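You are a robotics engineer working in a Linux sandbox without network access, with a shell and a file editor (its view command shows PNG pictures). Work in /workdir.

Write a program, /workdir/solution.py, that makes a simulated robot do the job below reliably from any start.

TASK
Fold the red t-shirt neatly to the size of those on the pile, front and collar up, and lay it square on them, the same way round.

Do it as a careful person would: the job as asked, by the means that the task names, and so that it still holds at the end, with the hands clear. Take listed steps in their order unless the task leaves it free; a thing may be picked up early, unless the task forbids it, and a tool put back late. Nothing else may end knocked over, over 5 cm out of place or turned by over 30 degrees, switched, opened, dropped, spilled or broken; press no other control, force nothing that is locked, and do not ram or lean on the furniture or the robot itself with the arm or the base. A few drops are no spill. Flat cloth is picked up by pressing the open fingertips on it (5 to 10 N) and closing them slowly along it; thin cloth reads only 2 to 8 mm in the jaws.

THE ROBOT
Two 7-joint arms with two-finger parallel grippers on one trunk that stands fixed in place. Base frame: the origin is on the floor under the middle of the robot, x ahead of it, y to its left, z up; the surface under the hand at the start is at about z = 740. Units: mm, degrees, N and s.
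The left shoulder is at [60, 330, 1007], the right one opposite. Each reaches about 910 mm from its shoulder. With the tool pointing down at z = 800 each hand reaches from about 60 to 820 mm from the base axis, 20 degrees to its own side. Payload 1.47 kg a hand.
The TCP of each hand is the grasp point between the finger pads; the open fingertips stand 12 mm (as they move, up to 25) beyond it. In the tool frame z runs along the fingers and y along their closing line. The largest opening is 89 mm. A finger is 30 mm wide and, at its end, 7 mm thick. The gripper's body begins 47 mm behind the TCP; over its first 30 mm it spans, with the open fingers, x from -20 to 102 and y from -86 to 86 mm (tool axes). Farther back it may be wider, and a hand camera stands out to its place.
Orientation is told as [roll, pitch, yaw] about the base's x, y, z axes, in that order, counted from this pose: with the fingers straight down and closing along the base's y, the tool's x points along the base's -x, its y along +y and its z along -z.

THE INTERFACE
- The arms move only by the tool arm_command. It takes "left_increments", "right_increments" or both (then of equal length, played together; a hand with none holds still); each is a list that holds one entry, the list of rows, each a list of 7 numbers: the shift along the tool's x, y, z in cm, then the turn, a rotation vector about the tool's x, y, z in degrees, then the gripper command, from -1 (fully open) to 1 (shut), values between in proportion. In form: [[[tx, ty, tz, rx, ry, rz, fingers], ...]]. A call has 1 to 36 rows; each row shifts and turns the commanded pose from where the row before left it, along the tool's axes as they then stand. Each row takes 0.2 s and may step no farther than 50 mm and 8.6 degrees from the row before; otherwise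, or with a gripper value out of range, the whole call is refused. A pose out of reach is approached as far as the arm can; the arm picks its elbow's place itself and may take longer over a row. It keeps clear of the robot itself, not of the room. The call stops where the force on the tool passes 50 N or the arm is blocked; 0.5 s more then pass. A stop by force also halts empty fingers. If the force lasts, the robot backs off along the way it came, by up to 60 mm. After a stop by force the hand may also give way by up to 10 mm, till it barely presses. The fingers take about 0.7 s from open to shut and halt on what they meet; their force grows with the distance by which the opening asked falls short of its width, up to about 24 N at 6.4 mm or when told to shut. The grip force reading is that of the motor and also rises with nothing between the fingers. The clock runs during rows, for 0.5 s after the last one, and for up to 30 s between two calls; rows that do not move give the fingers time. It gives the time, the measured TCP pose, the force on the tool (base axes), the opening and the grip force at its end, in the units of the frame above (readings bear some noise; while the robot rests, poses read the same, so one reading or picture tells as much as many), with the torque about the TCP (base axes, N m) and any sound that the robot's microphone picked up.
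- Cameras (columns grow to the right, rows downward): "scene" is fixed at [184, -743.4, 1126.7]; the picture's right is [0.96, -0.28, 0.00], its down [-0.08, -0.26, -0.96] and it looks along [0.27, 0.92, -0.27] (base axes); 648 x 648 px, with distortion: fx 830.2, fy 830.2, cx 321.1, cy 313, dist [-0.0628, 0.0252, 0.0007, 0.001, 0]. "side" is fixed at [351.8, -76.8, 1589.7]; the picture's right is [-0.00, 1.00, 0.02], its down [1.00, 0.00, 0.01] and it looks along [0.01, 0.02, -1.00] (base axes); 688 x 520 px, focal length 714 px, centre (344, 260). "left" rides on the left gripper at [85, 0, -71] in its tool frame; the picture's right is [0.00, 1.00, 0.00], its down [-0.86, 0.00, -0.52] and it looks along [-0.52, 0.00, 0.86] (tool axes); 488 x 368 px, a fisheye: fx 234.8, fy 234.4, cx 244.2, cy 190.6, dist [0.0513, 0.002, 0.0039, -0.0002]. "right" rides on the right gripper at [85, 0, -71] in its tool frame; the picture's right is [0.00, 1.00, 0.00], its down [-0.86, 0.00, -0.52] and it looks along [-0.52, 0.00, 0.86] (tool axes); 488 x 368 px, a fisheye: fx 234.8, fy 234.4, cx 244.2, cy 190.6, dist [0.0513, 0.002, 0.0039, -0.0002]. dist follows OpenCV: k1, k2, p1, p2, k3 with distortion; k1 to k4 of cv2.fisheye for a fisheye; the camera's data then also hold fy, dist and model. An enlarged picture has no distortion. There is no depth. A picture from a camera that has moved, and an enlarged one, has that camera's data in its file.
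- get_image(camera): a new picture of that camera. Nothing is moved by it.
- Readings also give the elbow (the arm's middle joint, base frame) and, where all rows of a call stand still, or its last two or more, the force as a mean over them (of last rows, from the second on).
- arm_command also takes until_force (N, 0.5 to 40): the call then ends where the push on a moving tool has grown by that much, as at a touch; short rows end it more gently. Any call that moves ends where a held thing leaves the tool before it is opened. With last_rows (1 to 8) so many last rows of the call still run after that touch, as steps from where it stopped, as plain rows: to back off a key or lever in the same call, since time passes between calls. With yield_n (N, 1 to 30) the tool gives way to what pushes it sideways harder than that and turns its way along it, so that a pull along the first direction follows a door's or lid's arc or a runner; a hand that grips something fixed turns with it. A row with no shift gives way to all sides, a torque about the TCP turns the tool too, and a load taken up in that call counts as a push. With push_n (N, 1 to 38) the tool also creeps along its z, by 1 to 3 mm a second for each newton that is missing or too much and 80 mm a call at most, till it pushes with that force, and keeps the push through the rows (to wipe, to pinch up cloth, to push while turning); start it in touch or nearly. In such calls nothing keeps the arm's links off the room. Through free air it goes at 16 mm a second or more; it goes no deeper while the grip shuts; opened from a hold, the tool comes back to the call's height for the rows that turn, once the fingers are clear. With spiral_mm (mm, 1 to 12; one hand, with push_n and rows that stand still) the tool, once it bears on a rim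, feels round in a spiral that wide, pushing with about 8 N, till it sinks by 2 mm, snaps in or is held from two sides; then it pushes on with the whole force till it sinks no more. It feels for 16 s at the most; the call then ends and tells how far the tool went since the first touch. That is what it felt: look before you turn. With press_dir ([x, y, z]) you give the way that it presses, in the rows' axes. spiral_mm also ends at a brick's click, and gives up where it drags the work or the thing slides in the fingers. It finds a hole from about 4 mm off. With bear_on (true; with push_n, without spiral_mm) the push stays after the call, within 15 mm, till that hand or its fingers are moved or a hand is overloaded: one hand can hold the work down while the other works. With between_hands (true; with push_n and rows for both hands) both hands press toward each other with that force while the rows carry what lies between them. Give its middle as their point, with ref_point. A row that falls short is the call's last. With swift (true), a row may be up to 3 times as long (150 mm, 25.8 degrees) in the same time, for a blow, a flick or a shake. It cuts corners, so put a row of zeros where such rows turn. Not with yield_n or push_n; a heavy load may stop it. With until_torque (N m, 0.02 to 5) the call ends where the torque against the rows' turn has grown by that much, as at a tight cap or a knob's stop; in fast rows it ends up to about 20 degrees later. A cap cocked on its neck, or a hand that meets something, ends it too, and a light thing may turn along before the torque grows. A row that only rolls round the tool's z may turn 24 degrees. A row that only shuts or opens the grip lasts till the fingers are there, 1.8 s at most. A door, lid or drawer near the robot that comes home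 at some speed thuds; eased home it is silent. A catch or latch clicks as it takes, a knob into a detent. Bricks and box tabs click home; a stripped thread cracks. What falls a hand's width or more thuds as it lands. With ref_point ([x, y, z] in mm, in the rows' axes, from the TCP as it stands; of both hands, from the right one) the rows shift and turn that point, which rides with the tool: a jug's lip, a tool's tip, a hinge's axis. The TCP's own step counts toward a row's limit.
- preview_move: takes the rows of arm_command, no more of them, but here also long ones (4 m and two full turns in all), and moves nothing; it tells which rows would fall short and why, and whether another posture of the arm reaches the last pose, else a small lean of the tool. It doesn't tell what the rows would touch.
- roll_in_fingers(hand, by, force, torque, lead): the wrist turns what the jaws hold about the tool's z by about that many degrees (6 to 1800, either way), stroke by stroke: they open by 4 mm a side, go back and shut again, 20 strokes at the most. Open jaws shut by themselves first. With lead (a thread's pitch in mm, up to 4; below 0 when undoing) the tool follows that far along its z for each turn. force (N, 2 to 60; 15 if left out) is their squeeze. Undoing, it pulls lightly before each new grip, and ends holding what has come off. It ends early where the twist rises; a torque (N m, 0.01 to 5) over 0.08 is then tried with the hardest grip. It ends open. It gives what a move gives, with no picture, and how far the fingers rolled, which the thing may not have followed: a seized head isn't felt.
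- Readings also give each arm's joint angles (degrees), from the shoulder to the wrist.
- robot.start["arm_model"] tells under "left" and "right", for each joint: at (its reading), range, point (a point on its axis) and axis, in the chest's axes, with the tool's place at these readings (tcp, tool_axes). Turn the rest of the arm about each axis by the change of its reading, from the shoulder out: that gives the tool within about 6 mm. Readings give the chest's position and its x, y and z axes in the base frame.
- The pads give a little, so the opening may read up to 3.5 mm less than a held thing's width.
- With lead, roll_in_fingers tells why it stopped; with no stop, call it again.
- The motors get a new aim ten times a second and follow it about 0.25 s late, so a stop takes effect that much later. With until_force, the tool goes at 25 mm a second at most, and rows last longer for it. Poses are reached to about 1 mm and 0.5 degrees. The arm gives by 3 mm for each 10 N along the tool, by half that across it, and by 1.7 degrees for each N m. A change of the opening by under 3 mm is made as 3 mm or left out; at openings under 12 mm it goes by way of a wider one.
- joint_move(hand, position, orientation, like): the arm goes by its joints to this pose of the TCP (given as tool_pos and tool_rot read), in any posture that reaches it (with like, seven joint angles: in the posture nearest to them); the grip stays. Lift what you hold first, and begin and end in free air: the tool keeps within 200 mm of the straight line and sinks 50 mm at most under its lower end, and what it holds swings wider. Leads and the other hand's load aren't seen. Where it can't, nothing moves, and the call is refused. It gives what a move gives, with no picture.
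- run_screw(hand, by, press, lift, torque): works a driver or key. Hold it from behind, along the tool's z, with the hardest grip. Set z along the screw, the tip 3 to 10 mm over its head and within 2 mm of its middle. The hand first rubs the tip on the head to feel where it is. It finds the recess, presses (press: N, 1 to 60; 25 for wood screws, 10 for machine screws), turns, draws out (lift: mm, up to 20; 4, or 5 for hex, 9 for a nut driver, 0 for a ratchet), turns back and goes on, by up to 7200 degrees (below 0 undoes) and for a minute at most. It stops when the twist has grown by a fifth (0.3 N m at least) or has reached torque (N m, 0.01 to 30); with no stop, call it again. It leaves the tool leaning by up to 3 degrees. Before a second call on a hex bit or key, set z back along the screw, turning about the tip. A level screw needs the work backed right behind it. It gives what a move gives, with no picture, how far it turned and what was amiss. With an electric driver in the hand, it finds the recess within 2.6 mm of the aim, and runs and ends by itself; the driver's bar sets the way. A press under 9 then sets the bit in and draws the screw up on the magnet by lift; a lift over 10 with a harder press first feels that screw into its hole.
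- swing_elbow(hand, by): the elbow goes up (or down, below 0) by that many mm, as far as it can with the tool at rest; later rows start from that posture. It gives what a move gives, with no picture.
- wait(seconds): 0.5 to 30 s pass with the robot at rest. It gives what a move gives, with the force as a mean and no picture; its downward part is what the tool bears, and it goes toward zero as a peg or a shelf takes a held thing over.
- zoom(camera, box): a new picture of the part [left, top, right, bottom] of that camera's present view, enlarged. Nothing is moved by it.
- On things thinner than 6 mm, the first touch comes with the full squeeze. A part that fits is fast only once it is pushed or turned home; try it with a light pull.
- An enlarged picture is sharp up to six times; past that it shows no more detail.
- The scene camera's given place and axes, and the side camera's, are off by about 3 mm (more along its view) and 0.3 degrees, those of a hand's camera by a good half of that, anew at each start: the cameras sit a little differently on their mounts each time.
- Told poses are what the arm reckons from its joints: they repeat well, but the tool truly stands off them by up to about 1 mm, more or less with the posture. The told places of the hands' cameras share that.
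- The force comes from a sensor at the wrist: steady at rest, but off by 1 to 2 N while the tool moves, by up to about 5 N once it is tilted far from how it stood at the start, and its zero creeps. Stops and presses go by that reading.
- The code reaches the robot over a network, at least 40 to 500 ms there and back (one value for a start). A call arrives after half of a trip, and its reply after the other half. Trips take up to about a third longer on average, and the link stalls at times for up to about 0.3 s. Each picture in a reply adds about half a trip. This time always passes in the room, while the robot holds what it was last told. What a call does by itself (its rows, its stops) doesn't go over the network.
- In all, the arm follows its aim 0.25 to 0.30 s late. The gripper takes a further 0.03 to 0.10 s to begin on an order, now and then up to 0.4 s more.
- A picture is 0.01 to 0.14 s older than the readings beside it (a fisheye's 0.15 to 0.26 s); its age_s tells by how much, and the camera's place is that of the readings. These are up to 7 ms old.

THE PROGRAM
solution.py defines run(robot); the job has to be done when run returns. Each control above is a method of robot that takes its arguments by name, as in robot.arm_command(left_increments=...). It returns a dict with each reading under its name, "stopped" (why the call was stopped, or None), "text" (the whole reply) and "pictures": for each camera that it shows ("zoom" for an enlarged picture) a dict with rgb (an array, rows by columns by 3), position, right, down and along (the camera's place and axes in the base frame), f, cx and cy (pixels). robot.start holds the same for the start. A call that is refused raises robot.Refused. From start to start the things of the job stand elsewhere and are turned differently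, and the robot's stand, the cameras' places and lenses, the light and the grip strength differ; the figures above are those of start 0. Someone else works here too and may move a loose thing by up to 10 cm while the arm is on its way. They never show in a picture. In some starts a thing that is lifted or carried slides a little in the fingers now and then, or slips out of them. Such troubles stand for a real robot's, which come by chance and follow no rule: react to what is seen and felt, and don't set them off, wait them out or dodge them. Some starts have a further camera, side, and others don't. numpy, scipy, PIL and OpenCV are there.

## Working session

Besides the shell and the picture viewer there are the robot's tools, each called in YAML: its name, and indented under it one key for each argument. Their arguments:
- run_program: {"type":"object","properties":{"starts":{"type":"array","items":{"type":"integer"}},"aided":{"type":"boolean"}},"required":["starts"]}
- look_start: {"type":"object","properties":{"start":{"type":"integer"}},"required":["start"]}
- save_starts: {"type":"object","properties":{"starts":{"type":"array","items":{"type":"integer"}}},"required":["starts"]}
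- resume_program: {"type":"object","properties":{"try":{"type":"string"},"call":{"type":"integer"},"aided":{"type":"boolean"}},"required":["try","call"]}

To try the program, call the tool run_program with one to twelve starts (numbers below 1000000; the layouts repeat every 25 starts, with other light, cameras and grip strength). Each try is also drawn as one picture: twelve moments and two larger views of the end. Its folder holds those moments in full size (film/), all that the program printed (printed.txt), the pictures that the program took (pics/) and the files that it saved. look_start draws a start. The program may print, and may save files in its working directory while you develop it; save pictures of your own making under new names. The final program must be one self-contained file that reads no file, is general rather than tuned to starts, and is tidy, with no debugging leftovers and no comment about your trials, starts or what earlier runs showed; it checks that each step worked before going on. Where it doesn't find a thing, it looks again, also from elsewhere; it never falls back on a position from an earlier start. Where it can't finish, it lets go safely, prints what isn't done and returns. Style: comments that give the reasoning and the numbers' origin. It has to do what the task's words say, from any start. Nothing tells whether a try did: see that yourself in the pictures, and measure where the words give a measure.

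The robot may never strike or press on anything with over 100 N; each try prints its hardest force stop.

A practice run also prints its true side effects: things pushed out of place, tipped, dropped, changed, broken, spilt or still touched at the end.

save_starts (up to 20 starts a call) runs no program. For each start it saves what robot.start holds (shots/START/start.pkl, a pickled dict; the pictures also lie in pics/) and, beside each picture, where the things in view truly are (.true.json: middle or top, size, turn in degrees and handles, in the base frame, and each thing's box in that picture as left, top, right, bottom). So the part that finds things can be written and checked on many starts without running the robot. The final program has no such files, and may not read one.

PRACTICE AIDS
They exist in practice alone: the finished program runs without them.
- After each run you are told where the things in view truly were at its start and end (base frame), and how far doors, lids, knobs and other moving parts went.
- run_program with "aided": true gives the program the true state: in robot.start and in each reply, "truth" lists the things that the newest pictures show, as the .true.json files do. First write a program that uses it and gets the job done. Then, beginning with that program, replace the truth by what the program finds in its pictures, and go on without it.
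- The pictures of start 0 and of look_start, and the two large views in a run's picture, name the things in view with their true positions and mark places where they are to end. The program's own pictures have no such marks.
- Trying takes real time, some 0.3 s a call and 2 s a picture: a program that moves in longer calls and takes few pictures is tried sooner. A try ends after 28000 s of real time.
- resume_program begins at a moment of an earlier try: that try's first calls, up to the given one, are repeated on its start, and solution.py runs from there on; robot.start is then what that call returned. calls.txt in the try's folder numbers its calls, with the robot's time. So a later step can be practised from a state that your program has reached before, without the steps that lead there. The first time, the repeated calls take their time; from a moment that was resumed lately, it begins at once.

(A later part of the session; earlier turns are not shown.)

run_program:
  starts: [2,7]
  aided: true

```text
start 2: the program ran to its end; ended at 27 s after 15 calls; force stops 0; side effects: none; picture: runs/009_start2/film.png
truly, at the start (base frame, mm): red t-shirt middle [464.0, 27.0, 742.0], its own corners (two of the hem, then the upper outer ends) [[210.0, 218.0, 742.0], [199.0, -147.0, 743.0], [582.0, -252.0, 743.0], [600.0, 297.0, 743.0]], the middle of its top edge [688.0, 20.0, 742.0], 100% lying open; folded red t-shirt middle [404.0, -424.0, 771.0], turned -88.0 degrees; folded red t-shirt middle [413.0, -420.0, 750.0], turned -91.0 degrees
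truly, at the end (base frame, mm): red t-shirt middle [464.0, 27.0, 742.0], its own corners (two of the hem, then the upper outer ends) [[210.0, 218.0, 742.0], [199.0, -147.0, 742.0], [582.0, -252.0, 742.0], [600.0, 297.0, 742.0]], the middle of its top edge [688.0, 20.0, 742.0], 100% lying open; folded red t-shirt middle [404.0, -424.0, 771.0], turned -88.0 degrees; folded red t-shirt middle [413.0, -420.0, 750.0], turned -91.0 degrees
.4, -92.2, 178.2, -82.3, 52.2, -25.8]
     right [226.0, -113.6, 777.6] [0.1, 19.9, -91.7] F [0.1, -0.1, 0.0] w 31.7 0.0 q [82.8, -21.7, -47.3, 180.4, -4.4, 2.1, -48.0]
[close] t=7.7 real=20 stop=None
     left [234.8, 183.5, 773.4] [0.2, 19.8, 88.4] F [0.2, 0.0, 0.2] w 0.0 23.1 q [72.9, -69.8, -93.7, 178.0, -83.8, 51.4, -25.4]
     right [226.9, -114.6, 772.3] [0.2, 19.9, -91.7] F [-0.1, -0.3, -0.1] w 0.0 22.9 q [87.2, -20.1, -51.6, 180.4, -3.4, -0.1, -49.3]
[lift] t=12.6 real=37 stop=None
     left [223.0, 192.5, 1242.0] [-0.4, 20.3, 89.8] F [0.1, -0.1, 0.2] w 0.0 22.9 q [91.9, -60.5, -20.2, 112.3, -14.4, 105.5, -18.0]
     right [225.0, -111.4, 1242.6] [-0.1, 20.1, -90.1] F [-0.1, -0.3, -0.2] w 0.0 22.7 q [70.1, -43.9, -13.6, 110.8, 1.0, 95.0, -30.9]
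   TRUTH [{'corners': [[199.0, -147.0, 742.0], [582.0, -252.0, 742.0], [600.0, 297.0, 742.0], [210.0, 218.0, 742.0]], 'own_corners': [[210.0, 218.0, 742.0], [199.0, -147.0, 742.0], [582.0, -252.0, 742.0], [600.0, 297.0, 742.0]], 'neck': [688.0, 20.0, 742.0], 'top_z': 747.0}]
[lay] t=19.5 real=49 stop=None
     left [688.7, 192.9, 772.7] [0.2, 19.9, 90.0] F [-0.4, 0.0, 0.1] w 0.0 22.9 q [141.2, -78.3, -105.9, 81.4, -58.6, 64.7, -56.6]
     right [690.0, -112.3, 773.1] [-0.2, 20.1, -90.1] F [0.0, -0.3, -0.4] w 0.0 22.7 q [40.8, 58.0, -42.2, 76.7, 62.7, 65.3, -107.8]
[open] t=21.3 real=52 stop=None
     left [688.6, 193.0, 772.8] [0.2, 19.9, 90.0] F [-0.3, -0.1, 0.0] w 30.0 0.0 q [141.2, -78.3, -105.9, 81.4, -58.6, 64.7, -56.5]
     right [689.9, -112.2, 773.3] [-0.1, 20.1, -90.1] F [0.0, -0.4, -0.4] w 30.0 0.0 q [40.8, 58.0, -42.2, 76.7, 62.7, 65.3, -107.8]
[up] t=22.6 real=54 stop=None
     left [705.3, 189.2, 827.9] [0.2, 19.9, 90.0] F [0.3, 0.0, 0.3] w 30.0 0.0 q [144.4, -75.1, -102.8, 75.0, -55.1, 70.8, -57.7]
     right [705.2, -108.5, 828.5] [-0.1, 20.0, -90.1] F [0.0, -0.2, -0.3] w 30.0 0.0 q [38.6, 55.8, -42.9, 70.3, 58.7, 70.9, -102.8]
[look] t=25.6 real=58 stop=None
     left [449.4, 209.3, 1078.6] [-0.3, 0.3, 90.3] F [0.2, -0.4, 0.0] w 39.6 0.1 q [106.3, -46.7, -59.3, 110.4, -39.1, 95.9, -37.5]
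     right [449.3, -130.5, 1078.9] [0.1, -0.2, -89.7] F [0.0, -0.2, -0.2] w 39.9 0.0 q [130.6, 22.7, -116.6, 106.5, 20.1, 84.4, -80.2]
   TRUTH [{'corners': [[199.0, -147.0, 742.0], [582.0, -252.0, 742.0], [600.0, 297.0, 742.0], [210.0, 218.0, 742.0]], 'own_corners': [[210.0, 218.0, 742.0], [199.0, -147.0, 742.0], [582.0, -252.0, 742.0], [600.0, 297.0, 742.0]], 'neck': [688.0, 20.0, 742.0], 'top_z': 747.0}]

start 7: the program ran to its end; ended at 15 s after 16 calls; force stops 0; side effects: none; picture: runs/009_start7/film.png
truly, at the start (base frame, mm): red t-shirt middle [484.0, 166.0, 742.0], its own corners (two of the hem, then the upper outer ends) [[205.0, 317.0, 742.0], [247.0, -45.0, 743.0], [642.0, -92.0, 742.0], [578.0, 453.0, 743.0]], the middle of its top edge [706.0, 192.0, 742.0], 100% lying open; folded red t-shirt middle [450.0, -340.0, 771.0], turned -81.0 degrees; folded red t-shirt middle [462.0, -328.0, 750.0], turned -84.0 degrees
truly, at the end (base frame, mm): red t-shirt middle [484.0, 166.0, 742.0], its own corners (two of the hem, then the upper outer ends) [[205.0, 317.0, 742.0], [247.0, -45.0, 743.0], [642.0, -92.0, 742.0], [578.0, 453.0, 743.0]], the middle of its top edge [706.0, 192.0, 742.0], 100% lying open; folded red t-shirt middle [450.0, -340.0, 771.0], turned -81.0 degrees; folded red t-shirt middle [462.0, -328.0, 750.0], turned -84.0 degrees
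 0.0 q [-108.5, -116.0, 45.0, 155.4, 59.6, 148.5, 175.4]
     right [310.3, -22.2, 903.7] [2.1, 17.1, -70.3] F [0.3, 0.5, 0.4] w 39.9 0.0 q [7.0, -18.1, 37.0, 145.3, 36.7, 46.2, -91.0]
[close] t=5.6 real=7 stop=None
     left [272.6, 302.0, 908.8] [-2.8, 17.4, 79.1] F [-0.2, -0.4, -0.2] w 0.0 18.2 q [-108.6, -115.7, 45.9, 155.9, 60.0, 148.3, 174.9]
     right [311.4, -21.9, 896.5] [2.0, 17.2, -70.3] F [0.3, 0.7, 0.5] w 0.0 19.2 q [7.0, -16.8, 37.3, 145.6, 36.7, 44.7, -91.3]
[lift] t=7.1 real=13 stop=None
     left [272.7, 302.0, 908.8] [-2.8, 17.4, 79.1] F [-0.1, -0.2, -0.1] w 0.0 18.4 q [-108.6, -115.7, 45.9, 155.9, 60.0, 148.3, 174.9]
     right [311.5, -21.9, 896.7] [2.0, 17.2, -70.3] F [0.4, 0.6, 0.5] w 0.0 19.0 q [7.0, -16.9, 37.3, 145.6, 36.7, 44.7, -91.3]
   TRUTH [{'corners': [[205.0, 317.0, 742.0], [247.0, -45.0, 743.0], [642.0, -92.0, 742.0], [578.0, 453.0, 743.0]], 'own_corners': [[205.0, 317.0, 742.0], [247.0, -45.0, 743.0], [642.0, -92.0, 742.0], [578.0, 453.0, 743.0]], 'neck': [706.0, 192.0, 742.0], 'top_z': 748.0}]
[lay] t=10.2 real=22 stop=None
     left [260.6, 258.7, 1026.2] [-1.5, 18.2, 83.5] F [0.0, -0.1, -0.2] w 0.0 18.4 q [-114.3, -100.9, 27.5, 138.5, 40.7, 154.2, 175.6]
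     right [281.0, -59.7, 1030.7] [1.3, 18.6, -78.2] F [0.4, 0.6, 0.4] w 0.0 18.4 q [7.9, -39.2, 25.7, 139.8, 35.1, 72.3, -82.0]
[open] t=11.9 real=24 stop=None
     left [260.6, 258.7, 1026.2] [-1.5, 18.2, 83.5] F [0.0, -0.2, -0.1] w 30.1 0.0 q [-114.3, -100.9, 27.5, 138.5, 40.7, 154.2, 175.6]
     right [281.0, -59.8, 1030.6] [1.3, 18.6, -78.2] F [0.5, 0.7, 0.5] w 30.1 0.1 q [7.9, -39.2, 25.7, 139.8, 35.1, 72.3, -82.0]
[up] t=12.8 real=26 stop=None
     left [260.5, 258.7, 1026.2] [-1.5, 18.2, 83.5] F [0.3, -0.6, -0.1] w 30.1 0.2 q [-114.3, -100.9, 27.4, 138.5, 40.7, 154.2, 175.6]
     right [313.7, -63.4, 1014.4] [1.1, 18.6, -79.2] F [0.6, 1.1, 0.7] w 30.1 0.1 q [5.8, -32.9, 25.9, 138.7, 33.8, 67.9, -83.8]
[look] t=13.7 real=28 stop=None
     left [260.6, 258.7, 1026.2] [-1.5, 18.2, 83.5] F [-0.1, -0.2, 0.0] w 30.1 0.0 q [-114.3, -100.9, 27.4, 138.5, 40.7, 154.2, 175.6]
     right [337.2, -74.9, 1025.9] [0.7, 15.8, -80.9] F [0.5, 0.6, 0.7] w 30.1 0.1 q [3.3, -29.6, 25.9, 134.1, 29.2, 69.7, -81.8]
   TRUTH [{'corners': [[205.0, 317.0, 742.0], [247.0, -45.0, 743.0], [642.0, -92.0, 742.0], [578.0, 453.0, 743.0]], 'own_corners': [[205.0, 317.0, 742.0], [247.0, -45.0, 743.0], [642.0, -92.0, 742.0], [578.0, 453.0, 743.0]], 'neck': [706.0, 192.0, 742.0], 'top_z': 748.0}]
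```

```bash
cd /workdir && ls -la . dev tmp runs && cat dev/lib.py && cat dev/e7.py && cat dev/kin.py
```

```text
.:
total 40
drwxr-xr-x  8 agent agent 4096 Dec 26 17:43 .
drwxr-xr-x 22 root  root  4096 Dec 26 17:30 ..
drwxr-xr-x  2 agent agent 4096 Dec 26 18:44 dev
drwxr-xr-x  2 agent agent 4096 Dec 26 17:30 pics
drwxr-xr-x 10 agent agent 4096 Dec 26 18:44 runs
drwxr-xr-x 27 agent agent 4096 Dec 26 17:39 shots
-rw-r--r--  1 agent agent 5322 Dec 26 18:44 solution.py
drwxr-xr-x  3 agent agent 4096 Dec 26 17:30 start0
drwxr-xr-x  2 agent agent 4096 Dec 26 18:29 tmp

dev:
total 48
drwxr-xr-x 2 agent agent 4096 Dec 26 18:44 .
drwxr-xr-x 8 agent agent 4096 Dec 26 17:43 ..
-rw-r--r-- 1 agent agent 1319 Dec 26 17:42 e1.py
-rw-r--r-- 1 agent agent 1036 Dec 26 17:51 e2.py
-rw-r--r-- 1 agent agent 1387 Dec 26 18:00 e3.py
-rw-r--r-- 1 agent agent 1165 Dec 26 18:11 e4.py
-rw-r--r-- 1 agent agent 1369 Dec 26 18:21 e5.py
-rw-r--r-- 1 agent agent 1202 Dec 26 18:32 e6.py
-rw-r--r-- 1 agent agent  981 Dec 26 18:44 e7.py
-rw-r--r-- 1 agent agent 1768 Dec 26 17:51 kin.py
-rw-r--r-- 1 agent agent 4341 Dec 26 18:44 lib.py

runs:
total 40
drwxr-xr-x 10 agent agent 4096 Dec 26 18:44 .
drwxr-xr-x  8 agent agent 4096 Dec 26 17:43 ..
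drwxr-xr-x  4 agent agent 4096 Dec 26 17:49 003_start2
drwxr-xr-x  4 agent agent 4096 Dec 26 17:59 004_start2
drwxr-xr-x  4 agent agent 4096 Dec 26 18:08 005_start2
drwxr-xr-x  4 agent agent 4096 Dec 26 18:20 006_start2
drwxr-xr-x  4 agent agent 4096 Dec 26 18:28 007_start2
drwxr-xr-x  4 agent agent 4096 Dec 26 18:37 008_start2
drwxr-xr-x  4 agent agent 4096 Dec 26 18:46 009_start2
drwxr-xr-x  4 agent agent 4096 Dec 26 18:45 009_start7

tmp:
total 9184
drwxr-xr-x 2 agent agent    4096 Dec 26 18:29 .
drwxr-xr-x 8 agent agent    4096 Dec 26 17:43 ..
-rw-r--r-- 1 agent agent    1476 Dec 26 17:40 geo.py
-rw-r--r-- 1 agent agent     772 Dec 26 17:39 lay.py
-rw-r--r-- 1 agent agent 4108089 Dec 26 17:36 m1.png
-rw-r--r-- 1 agent agent     600 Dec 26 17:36 mont.py
-rw-r--r-- 1 agent agent  881018 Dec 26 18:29 o.png
-rw-r--r-- 1 agent agent     733 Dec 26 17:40 o1.py
-rw-r--r-- 1 agent agent 1595037 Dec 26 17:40 o2.png
-rw-r--r-- 1 agent agent     375 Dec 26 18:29 oo.py
-rw-r--r-- 1 agent agent 2780415 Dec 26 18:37 s.png
-rw-r--r-- 1 agent agent     883 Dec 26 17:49 sn.py
import time, pickle
import numpy as np, cv2
from scipy.spatial.transform import Rotation as Rot, Slerp
DOWN=np.diag([-1.,1.,-1.])
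H=('left','right')
def ori(roll=0,pitch=0,yaw=0): return Rot.from_euler('xyz',[roll,pitch,yaw],degrees=True).as_matrix()@DOWN
def rotm(axis,deg):
    a=np.asarray(axis,float); return Rot.from_rotvec(a/np.linalg.norm(a)*np.radians(deg)).as_matrix()
def grip(w): return float(np.clip(1-2*w/89.,-1,1))
class Bot:
    def __init__(s,robot):
        s.r=robot; s.take(robot.start); s.w={h:(robot.start[h+'_width'] if robot.start[h+'_width']>15 else 0) for h in H}; s.n=0; s.t0=time.time()
    def take(s,o):
        if 'left_tool_pos' in o: s.o=o
        if 'truth' in o: s.truth=o['truth']
        return o
    def pos(s,h): return np.array(s.o[h+'_tool_pos'],float)
    def rot(s,h): return ori(*s.o[h+'_tool_rot'])
    def say(s,tag):
        o=s.o
        print(f"[{tag}] t={o['time_s']} real={time.time()-s.t0:.0f} stop={o['stopped']}")
        for h in H: print('    ',h,o[h+'_tool_pos'],o[h+'_tool_rot'],'F',o[h+'_ft_force'],'w',o[h+'_width'],o[h+'_grip_force'],'q',o[h+'_joint angles'])
    def play(s,paths,tag='',**kw):
        """paths: hand -> list of (pos,R,width), one per row"""
        n=len(next(iter(paths.values())))
        for a in range(0,n,36):
            args={}
            for h,path in paths.items():
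                p,R=(s.pos(h),s.rot(h)) if a==0 else path[a-1][:2]
                rows=[]
                for q,Q,w in path[a:a+36]:
                    rows.append([*(R.T@(q-p)/10),*np.degrees(Rot.from_matrix(R.T@Q).as_rotvec()),grip(w)]); p,R=q,Q; s.w[h]=w
                args[h+'_increments']=[[[float(v) for v in r] for r in rows]]
            o=s.take(s.r.arm_command(**args,**kw))
            if o['stopped']: break
        s.say(tag); return o
    def through(s,ways,step=40,turn=7,tag='',nmin=1,hold=0,**kw):
        """ways: hand -> list of waypoints (pos,R,width); None keeps the value"""
        cur={h:(s.pos(h),s.rot(h),s.w[h]) for h in ways}; paths={h:[] for h in ways}
        for k in range(len(next(iter(ways.values())))):
            nxt={h:tuple(c if v is None else (np.asarray(v,float) if i<2 else v) for i,(c,v) in enumerate(zip(cur[h],ways[h][k]))) for h in ways}
            rv={h:Rot.from_matrix(nxt[h][1]@cur[h][1].T).as_rotvec() for h in ways}
            n=int(np.ceil(max([nmin]+[max(np.linalg.norm(nxt[h][0]-cur[h][0])/step,np.degrees(np.linalg.norm(rv[h]))/turn) for h in ways])))
            for h in ways:
                for i in range(1,n+1):
                    f=i/n
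                    paths[h].append((cur[h][0]+(nxt[h][0]-cur[h][0])*f,Rot.from_rotvec(rv[h]*f).as_matrix()@cur[h][1],cur[h][2]+(nxt[h][2]-cur[h][2])*f))
            cur=nxt
        for h in ways: paths[h]+=[paths[h][-1]]*hold
        return s.play(paths,tag,**kw)
    def go(s,left=None,right=None,**kw):
        return s.through({h:[v] for h,v in (('left',left),('right',right)) if v is not None},**kw)
    def snap(s,tag,cams=('scene','side')):
        out={}
        for c in cams:
            o=s.take(s.r.get_image(camera=c)); out[c]=o['pictures'][c]
        s.n+=1
        pickle.dump(dict(pics=out,truth=getattr(s,'truth',None),o={k:v for k,v in s.o.items() if k!='pictures'}),open(f'snap_{s.n:02d}_{tag}.pkl','wb'))
        return out
    def things(s):
        t=s.truth; return t['things'] if isinstance(t,dict) else t
SG={'left':1,'right':-1}
Z=np.array([0,0,1.])
def hold(h,mid,yaw,half,t,p):
    s=SG[h]; R=rotm([0,0,1],yaw)@rotm([0,1,0],-p)@rotm([1,0,0],-s*t)@rotm([0,0,1],90*s)@DOWN
    c=np.array(mid,float)+rotm([0,0,1],yaw)@[0,s*half,0]
    return c-R@[-15*np.sign(t),0,24],R
def shirt(b): return [t for t in b.things() if t['name']=='red t-shirt'][0]
def tr(b): print('   TRUTH',[{k:t[k] for k in ('corners','own_corners','neck','top_z')} for t in b.things() if t['name']=='red t-shirt'])
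def unit(a): return np.array([np.cos(np.radians(a)),np.sin(np.radians(a))])
def thr(b,ws,**kw): return b.through({h:[w[h] for w in ws] for h in ws[0]},**kw)
def close(b,d=None,hands=H,**kw):
    if d is not None: kw['press_dir']=[float(v) for v in d]
    return b.through({h:[(None,None,0)] for h in hands},nmin=4,push_n=7,tag='close',**kw)
def lookpose(b,y=40,x=450):
    b.go(left=([x,y+170,1080],ori(yaw=90),40),right=([x,y-170,1080],ori(yaw=-90),40),hold=2,tag='look')
def run(robot):
    b=Bot(robot)
    oc=np.array(shirt(b)['own_corners'])[:,:2]; hem=(oc[0]+oc[1])/2; v=oc[0]-oc[1]; yaw=np.degrees(np.arctan2(-v[0],v[1]))
    t=20; half=155
    def W(mid,w,p=0,yaw=yaw,half=half): return {h:(*hold(h,mid,yaw,half,t,p),w) for h in H}
    m=hem+unit(yaw)*26
    thr(b,[W([*m,860],32),W([*m,750],32)],hold=2,tag='over')
    close(b,[-np.sin(np.radians(t)),0,np.cos(np.radians(t))])
    b.snap('closed',('left','right'))
    yc=40
    thr(b,[W([m[0]+20,m[1],800],0,half=157),W([300,yc,1050],0,yaw=0,half=157),W([225,yc,1215],0,yaw=0,half=157)],step=40,hold=3,tag='lift')
    b.snap('top',('scene','side')); tr(b)
    thr(b,[W([x,yc,740+z],0,yaw=0,half=157) for x,z in [(240,450),(330,385),(450,275),(580,140),(660,50),(690,6)]],step=30,hold=1,tag='lay')
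    b.go(left=(None,None,30),right=(None,None,30),nmin=2,hold=1,tag='open')
    thr(b,[W([705,yc,800],30,yaw=0)],tag='up')
    lookpose(b)
    b.snap('look',('scene','side','left','right')); tr(b)
import pickle,numpy as np,json,glob
from scipy.spatial.transform import Rotation as Rot
from scipy.optimize import least_squares
S=pickle.load(open('/workdir/shots/0/start.pkl','rb')); M=S['arm_model']
def fk(h,q,all=False):
    m=M[h]; R=np.eye(3); t=np.zeros(3); pts=[]
    for a,p,q0,qi in zip(m['axis'],m['point'],m['at'],q):
        pts.append(R@np.array(p)+t+[0,0,1007])
        r=Rot.from_rotvec(np.array(a)*np.radians(qi-q0)).as_matrix(); p=np.array(p)
        t=t+R@(p-r@p); R=R@r
    P=R@np.array(m['tcp'])+t+[0,0,1007]; Q=R@np.array(m['tool_axes']).T
    return (P,Q,pts) if all else (P,Q)
def ik(h,P,Q,q0=None):
    m=M[h]; lo,hi=np.array(m['range']).T; q0=np.array(m['at'] if q0 is None else q0)
    def f(q):
        p,R=fk(h,q); return np.r_[p-P,300*Rot.from_matrix(R@Q.T).as_rotvec(),0.003*(q-q0)]
    r=least_squares(f,np.clip(q0,lo+4,hi-4),bounds=(lo+3,hi-3)); return r.x,np.linalg.norm(r.fun[:6])
def layouts():
    out=[]
    for i in range(25):
        d={}
        for f in glob.glob(f'/workdir/shots/{i}/pics/*.true.json'):
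            for t in json.load(open(f))['things']:
                t=dict(t); t.pop('box',None); d[json.dumps(t)]=t
        v=list(d.values())
        out.append(([t for t in v if t['name']=='red t-shirt'][0],sorted([t for t in v if t['name']!='red t-shirt'],key=lambda t:-t['centre'][2])))
    return out
if __name__=='__main__':
    print(fk('left',[28.2, 46.0, -12.6, 85.1, 11.8, 49.9, -170.1]), fk('right',[104.9, 29.8, -35.3, 120.0, 27.9, 38.0, -127.2]))
    for i,(s,p) in enumerate(layouts()):
        c=np.array(p[0]['centre'][:2]); a=np.radians(p[0]['yaw']+90); u=np.array([np.cos(a),np.sin(a)]); v=np.array([-u[1],u[0]])
        print(i,[int(np.linalg.norm(c+k*u+107*v-[60,330])) for k in (122,60,0,-60,-122)])
```

View /workdir/start0/pics/000_side.png

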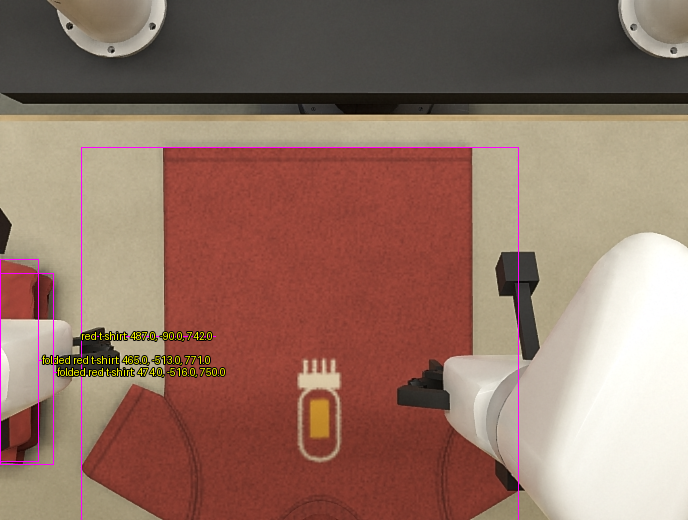

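View /workdir/start0/pics/000_scene.png

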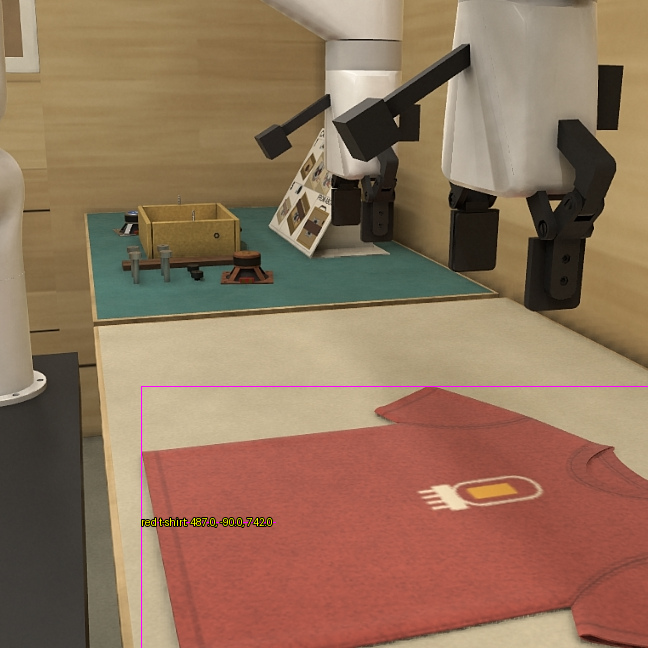

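```bash
cd /workdir && cat tmp/sn.py tmp/oo.py tmp/geo.py; for i in 1 2 3 4 5 6; do echo "--- e$i"; cat dev/e$i.py; done; ls runs/007_start2 runs/005_start2; python dev/kin.py
```

```text
import sys,glob,pickle,cv2,numpy as np
# usage: sn.py rundir [first [last]] [cams]
d=sys.argv[1]; fs=sorted(glob.glob(d+'/snap_*.pkl'))
a=int(sys.argv[2]) if len(sys.argv)>2 else 1; b=int(sys.argv[3]) if len(sys.argv)>3 else 99
cams=sys.argv[4].split(',') if len(sys.argv)>4 else None
ims=[]
for f in fs[a-1:b]:
    s=pickle.load(open(f,'rb'))
    for c,p in s['pics'].items():
        if cams and c not in cams: continue
        im=p['rgb']; k=min(480/im.shape[1],380/im.shape[0]); im=cv2.resize(im,None,fx=k,fy=k,interpolation=cv2.INTER_AREA)
        t=np.zeros((380,480,3),np.uint8); t[:im.shape[0],:im.shape[1]]=im
        cv2.putText(t,f.split('snap_')[1][:-4]+' '+c,(3,14),0,.5,(0,255,255),1); ims.append(t)
n=min(4,len(ims))
while len(ims)%n: ims.append(np.zeros_like(ims[0]))
cv2.imwrite('tmp/s.png',np.vstack([np.hstack(ims[i:i+n]) for i in range(0,len(ims),n)])[:,:,::-1])
import sys; sys.path.insert(0,'tmp')
from geo import *; import pickle
# oo.py file cams z x0 x1 y0 y1 res
s=pickle.load(open(sys.argv[1],'rb')); z,x0,x1,y0,y1,res=map(float,sys.argv[3:9])
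pics=s.get('pics') or s['pictures']
ims=[grid(ortho(pics[c],z,(x0,x1),(y0,y1),res),(x0,x1),(y0,y1),res) for c in sys.argv[2].split(',')]
cv2.imwrite('tmp/o.png',np.hstack(ims)[:,:,::-1])
import numpy as np, cv2
def project(p, P):
    d=np.asarray(P,float)-np.asarray(p['position'])
    x=d@np.asarray(p['right']);y=d@np.asarray(p['down']);z=d@np.asarray(p['along'])
    m=p.get('model'); f=p['f']; fy=p.get('fy',f)
    if m=='fisheye':
        r=np.hypot(x,y); th=np.arctan2(r,z); k=p['dist']
        td=th*(1+k[0]*th**2+k[1]*th**4+k[2]*th**6+k[3]*th**8)
        s=td/np.maximum(r,1e-9); a=x*s;b=y*s; ok=th<1.25
    else:
        zz=np.maximum(z,1e-6); a=x/zz;b=y/zz; ok=(z>1)&(a*a+b*b<1)
        if m=='radial':
            k=p['dist']; r2=a*a+b*b; g=1+k[0]*r2+k[1]*r2**2+k[4]*r2**3
            a,b=a*g+2*k[2]*a*b+k[3]*(r2+2*a*a), b*g+k[2]*(r2+2*b*b)+2*k[3]*a*b
    return f*a+p['cx'], fy*b+p['cy'], ok
def ortho(p,z,xr=(100,900),yr=(-750,550),res=1.0):
    xs=np.arange(xr[1],xr[0],-res); ys=np.arange(yr[1],yr[0],-res)
    X,Y=np.meshgrid(xs,ys,indexing='ij')
    u,v,ok=project(p,np.stack([X,Y,np.full_like(X,z)],-1))
    u[~ok]=-9
    return cv2.remap(p['rgb'],u.astype('f4'),v.astype('f4'),cv2.INTER_LINEAR)
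def grid(im,xr,yr,res,step=50):
    im=im.copy()
    for x in range(int(np.ceil(xr[0]/step))*step,int(xr[1]),step):
        r=int((xr[1]-x)/res); 
        im[min(r,im.shape[0]-1),::4]=(0,255,255); cv2.putText(im,str(x),(0,r-2),0,.35,(0,0,255),1)
    for y in range(int(np.ceil(yr[0]/step))*step,int(yr[1]),step):
        c=int((yr[1]-y)/res); im[::4,min(c,im.shape[1]-1)]=(0,255,255); cv2.putText(im,str(y),(c+1,10),0,.35,(0,0,255),1)
    return im
--- e1
def run(robot):
    b=Bot(robot)
    print(robot.start.keys()); print(b.truth)
    sh=[t for t in b.things() if t['name']=='red t-shirt'][0]
    oc=np.array(sh['own_corners']); hem=(oc[0]+oc[1])/2; v=oc[0]-oc[1]; v[2]=0; v/=np.linalg.norm(v); u=np.array([v[1],-v[0],0]); yaw=np.degrees(np.arctan2(u[1],u[0]))
    def P(a,c,z): p=hem+a*u+c*v; p[2]=z; return p
    R=ori(yaw=yaw)
    b.go(left=(P(450,107,900),R,40),right=(P(22,-60,900),R,40),tag='over')
    o=b.go(left=(P(450,107,785),R,40),right=(P(22,107,785),R,40),tag='low')
    print(o['text'], list(o.get('pictures',{})))
    for h in H:
        p=b.pos(h); p[2]=750
        o=b.through({h:[(p,None,None)]},step=4,until_force=3,tag='touch '+h)
        print(o['text'])
    b.snap('touch',('scene','side','left','right'))
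    o=b.go(left=(None,None,None),right=(None,None,None),nmin=4,push_n=7,tag='press'); print(o['text'])
    o=b.go(left=(None,None,0),right=(None,None,0),nmin=10,hold=2,push_n=7,tag='close'); print(o['text'])
    b.snap('closed',('scene','side','left','right'))
    b.go(left=(P(452,97,830),R,0),right=(P(20,97,830),R,0),step=15,tag='lift')
    b.snap('lift1',('scene','side','left','right'))
    b.go(left=(P(452,30,960),R,0),right=(P(20,30,960),R,0),step=20,tag='lift')
    b.snap('lift2',('scene','side','left','right'))
    print(b.truth)
--- e2
def pinch(b,tag):
    for h in H:
        p=b.pos(h); p[2]-=30
        b.through({h:[(p,None,None)]},step=4,until_force=3,tag='touch '+h)
    b.go(left=(None,None,0),right=(None,None,0),nmin=5,hold=1,push_n=7,tag='close')
def run(robot):
    b=Bot(robot)
    hem=np.array([204.5,35.5,0]); yaw=-1.8; u=np.array([np.cos(np.radians(yaw)),np.sin(np.radians(yaw)),0]); v=np.array([-u[1],u[0],0])
    def P(a,c,z): p=hem+a*u+c*v; p[2]=z; return p
    R=ori(yaw=yaw)
    way=[(35,925),(60,880),(110,825),(160,785),(190,770)]
    b.through({'left':[(P(452,c,z),R,0) for c,z in way],'right':[(P(20,c,z),R,0) for c,z in way]},step=20,tag='lay')
    b.snap('laid',('scene','side','left','right'))
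    b.go(left=(None,None,25),right=(None,None,25),nmin=3,hold=1,tag='open')
    b.snap('open',('scene','left','right'))
    b.go(left=(P(452,200,830),R,25),right=(P(20,200,830),R,25),step=20,tag='up')
    b.go(left=(P(330,250,1050),R,40),right=(P(200,-150,1050),R,40),tag='away')
    b.snap('look',('scene','side','left','right'))
    print(b.truth)
--- e3
def pinch(b,tag):
    for h in H:
        p=b.pos(h); p[2]-=30
        b.through({h:[(p,None,None)]},step=4,until_force=3,tag='touch '+h)
    b.go(left=(None,None,0),right=(None,None,0),nmin=4,hold=0,push_n=7,tag='close')
def run(robot):
    b=Bot(robot)
    hem=np.array([208.,134,0]); yaw=-1.9; u=np.array([np.cos(np.radians(yaw)),np.sin(np.radians(yaw)),0]); v=np.array([-u[1],u[0],0])
    def P(a,c,z): p=hem+a*u+c*v; p[2]=z; return p
    R=ori(yaw=yaw)
    b.through({'left':[(P(450,-109,900),R,40),(P(450,-109,778),R,40)],'right':[(P(22,-109,900),R,40),(P(22,-109,778),R,40)]},hold=2,tag='over')
    pinch(b,'')
    b.snap('closed',('scene','side','left','right'))
    way=[(-95,30),(-50,75),(0,120),(50,160)]
    b.through({'left':[(P(452,c,766+z),R,0) for c,z in way],'right':[(P(20,c,766+z),R,0) for c,z in way]},step=25,tag='lift')
    b.snap('top',('scene','side','left','right'))
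    way=[(35,135),(-5,105),(-50,65),(-85,25),(-100,5)]
    b.through({'left':[(P(452,c,766+z),R,0) for c,z in way],'right':[(P(20,c,766+z),R,0) for c,z in way]},step=20,tag='lay')
    b.snap('laid',('right',))
    b.go(left=(None,None,25),right=(None,None,25),nmin=2,hold=1,tag='open')
    b.through({'left':[(P(452,-110,830),R,25),(P(330,150,1050),R,40)],'right':[(P(20,-110,830),R,25),(P(200,-150,1050),R,40)]},tag='away')
    b.snap('look',('scene','side','left','right'))
    print(b.truth)
--- e4
SG={'left':1,'right':-1}
def hold(h,mid,yaw,half,t,p):
    s=SG[h]; R=rotm([0,0,1],yaw)@rotm([0,1,0],-p)@rotm([1,0,0],-s*t)@rotm([0,0,1],90*s)@DOWN
    c=np.array(mid,float)+rotm([0,0,1],yaw)@[0,s*half,0]
    return c-R@[-15,0,24],R
def run(robot):
    b=Bot(robot)
    yaw=-1.6; t=40; half=85
    def W(mid,w,p=0,yaw=yaw,half=half): return {h:(*hold(h,mid,yaw,half,t,p),w) for h in H}
    def thr(ws,**kw): return b.through({h:[w[h] for w in ws] for h in H},**kw)
    m=[450,117]
    thr([W([*m,900],50,half=130),W([*m,790],50),W([*m,758],50)],hold=2,tag='over')
    b.snap('over',('scene','left','right'))
    for h in H:
        p=b.pos(h); p[2]-=30
        b.through({h:[(p,None,None)]},step=4,until_force=3,tag='touch '+h)
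    b.go(left=(None,None,0),right=(None,None,0),nmin=4,hold=0,push_n=7,press_dir=[-np.sin(np.radians(t)),0,np.cos(np.radians(t))],tag='close')
    b.snap('closed',('scene','left','right'))
    thr([W([*m,1030],0,half=half+1)],step=30,tag='lift')
    b.snap('lift',('scene','side','left','right')); print(b.truth)
    thr([W([*m,1030],0,45,half=half+1)],hold=3,tag='p45')
    b.snap('p45',('scene','side','left','right')); print(b.truth)
--- e5
SG={'left':1,'right':-1}
def hold(h,mid,yaw,half,t,p):
    s=SG[h]; R=rotm([0,0,1],yaw)@rotm([0,1,0],-p)@rotm([1,0,0],-s*t)@rotm([0,0,1],90*s)@DOWN
    c=np.array(mid,float)+rotm([0,0,1],yaw)@[0,s*half,0]
    return c-R@[-15,0,24],R
def run(robot):
    b=Bot(robot)
    yaw=1.; t=40; half=86
    def W(mid,w,p=0,yaw=yaw,half=half): return {h:(*hold(h,mid,yaw,half,t,p),w) for h in H}
    def thr(ws,**kw): return b.through({h:[w[h] for w in ws] for h in H},**kw)
    c=np.array([407.,-423]); u=np.array([np.cos(np.radians(yaw)),np.sin(np.radians(yaw))])
    def Q(a,z,p=45,w=0,**k): return W([*(c+a*u),781+z],w,p,**k)
    thr([Q(150,250)],step=40,hold=2,tag='over')
    b.snap('over',('side','right')); print(b.truth)
    thr([Q(150,222),Q(120,195),Q(60,150),Q(0,100)],step=20,tag='lay1')
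    b.snap('lay1',('side','right')); print(b.truth)
    thr([Q(-60,50),Q(-102,14)],step=20,hold=1,tag='lay2')
    b.snap('lay2',('side','left','right')); print(b.truth)
    b.go(left=(None,None,30),right=(None,None,30),nmin=2,hold=1,tag='open')
    b.through({h:[(b.pos(h)-50*b.rot(h)[:,2],None,None)] for h in H},step=20,tag='back')
    b.through({'left':[(b.pos('left')+[0,60,120],None,None),([420,-120,1020],ori(yaw=30),60)],'right':[(b.pos('right')+[0,0,120],None,None),([400,-430,1020],ori(),60)]},hold=2,tag='away')
    b.snap('end',('side','left','right')); print(b.truth)
--- e6
SG={'left':1,'right':-1}
def hold(h,mid,yaw,half,t,p):
    s=SG[h]; R=rotm([0,0,1],yaw)@rotm([0,1,0],-p)@rotm([1,0,0],-s*t)@rotm([0,0,1],90*s)@DOWN
    c=np.array(mid,float)+rotm([0,0,1],yaw)@[0,s*half,0]
    return c-R@[-15,0,24],R
def tr(b): print('   TRUTH',[{k:t[k] for k in ('corners','own_corners','neck','top_z')} for t in b.things() if t['name']=='red t-shirt'])
def run(robot):
    b=Bot(robot)
    yaw=-1.6; t=40; half=60
    def W(mid,w,p=0,yaw=yaw,half=half,t=t): return {h:(*hold(h,mid,yaw,half,t,p),w) for h in H}
    def thr(ws,**kw): return b.through({h:[w[h] for w in ws] for h in H},**kw)
    m=[450,117]
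    thr([W([*m,900],50,half=130),W([*m,790],50),W([*m,750],50)],hold=2,tag='over')
    b.go(left=(None,None,0),right=(None,None,0),nmin=4,hold=0,push_n=7,press_dir=[-np.sin(np.radians(t)),0,np.cos(np.radians(t))],tag='close')
    b.snap('closed',('left','right'))
    thr([W([*m,1000],0,half=half+1)],step=30,hold=2,tag='lift')
    b.snap('lift',('scene','side')); tr(b)
    thr([W([*m,1000],0,0,half=half+1,t=25)],hold=3,tag='t25')
    b.snap('t25',('scene','side')); tr(b)
    thr([W([*m,1000],0,0,half=half+1,t=55)],hold=3,tag='t55')
    b.snap('t55',('scene','side')); tr(b)
runs/005_start2:
calls.txt
film
film.png
pics
printed.txt
snap_01_closed.pkl
snap_02_top.pkl
snap_03_laid.pkl
snap_04_look.pkl
solution.py

runs/007_start2:
calls.txt
film
film.png
pics
printed.txt
snap_01_over.pkl
snap_02_lay1.pkl
snap_03_lay2.pkl
snap_04_end.pkl
solution.py
(array([660.07763319, 128.83602607, 766.35542793]), array([[-0.99945832,  0.03254241,  0.00511077],
       [ 0.03253789,  0.99947264, -0.00122588],
       [-0.00515055, -0.00105802, -0.99998843]])) (array([230.09862276, 143.92743633, 767.1498873 ]), array([[-9.99374704e-01,  3.53625883e-02,  5.46695635e-04],
       [ 3.53650421e-02,  9.99359910e-01,  5.42597609e-03],
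       [-3.54469142e-04,  5.44221579e-03, -9.99985255e-01]]))
0 [925, 884, 847, 812, 780]
1 [725, 692, 664, 641, 622]
2 [791, 759, 731, 707, 686]
3 [798, 751, 708, 667, 628]
4 [747, 720, 698, 681, 669]
5 [766, 725, 689, 656, 625]
6 [836, 799, 766, 737, 711]
7 [735, 703, 676, 654, 635]
8 [750, 727, 708, 694, 686]
9 [795, 760, 729, 702, 679]
10 [937, 885, 836, 789, 743]
11 [846, 828, 814, 804, 799]
12 [785, 735, 689, 645, 603]
13 [886, 858, 833, 813, 795]
14 [770, 743, 721, 703, 690]
15 [760, 750, 745, 746, 751]
16 [692, 660, 634, 612, 594]
17 [631, 622, 619, 621, 630]
18 [845, 796, 749, 705, 662]
19 [667, 635, 608, 586, 569]
20 [742, 693, 647, 604, 562]
21 [805, 758, 715, 674, 635]
22 [828, 794, 764, 738, 715]
23 [769, 742, 720, 703, 690]
24 [851, 815, 783, 755, 730]
```

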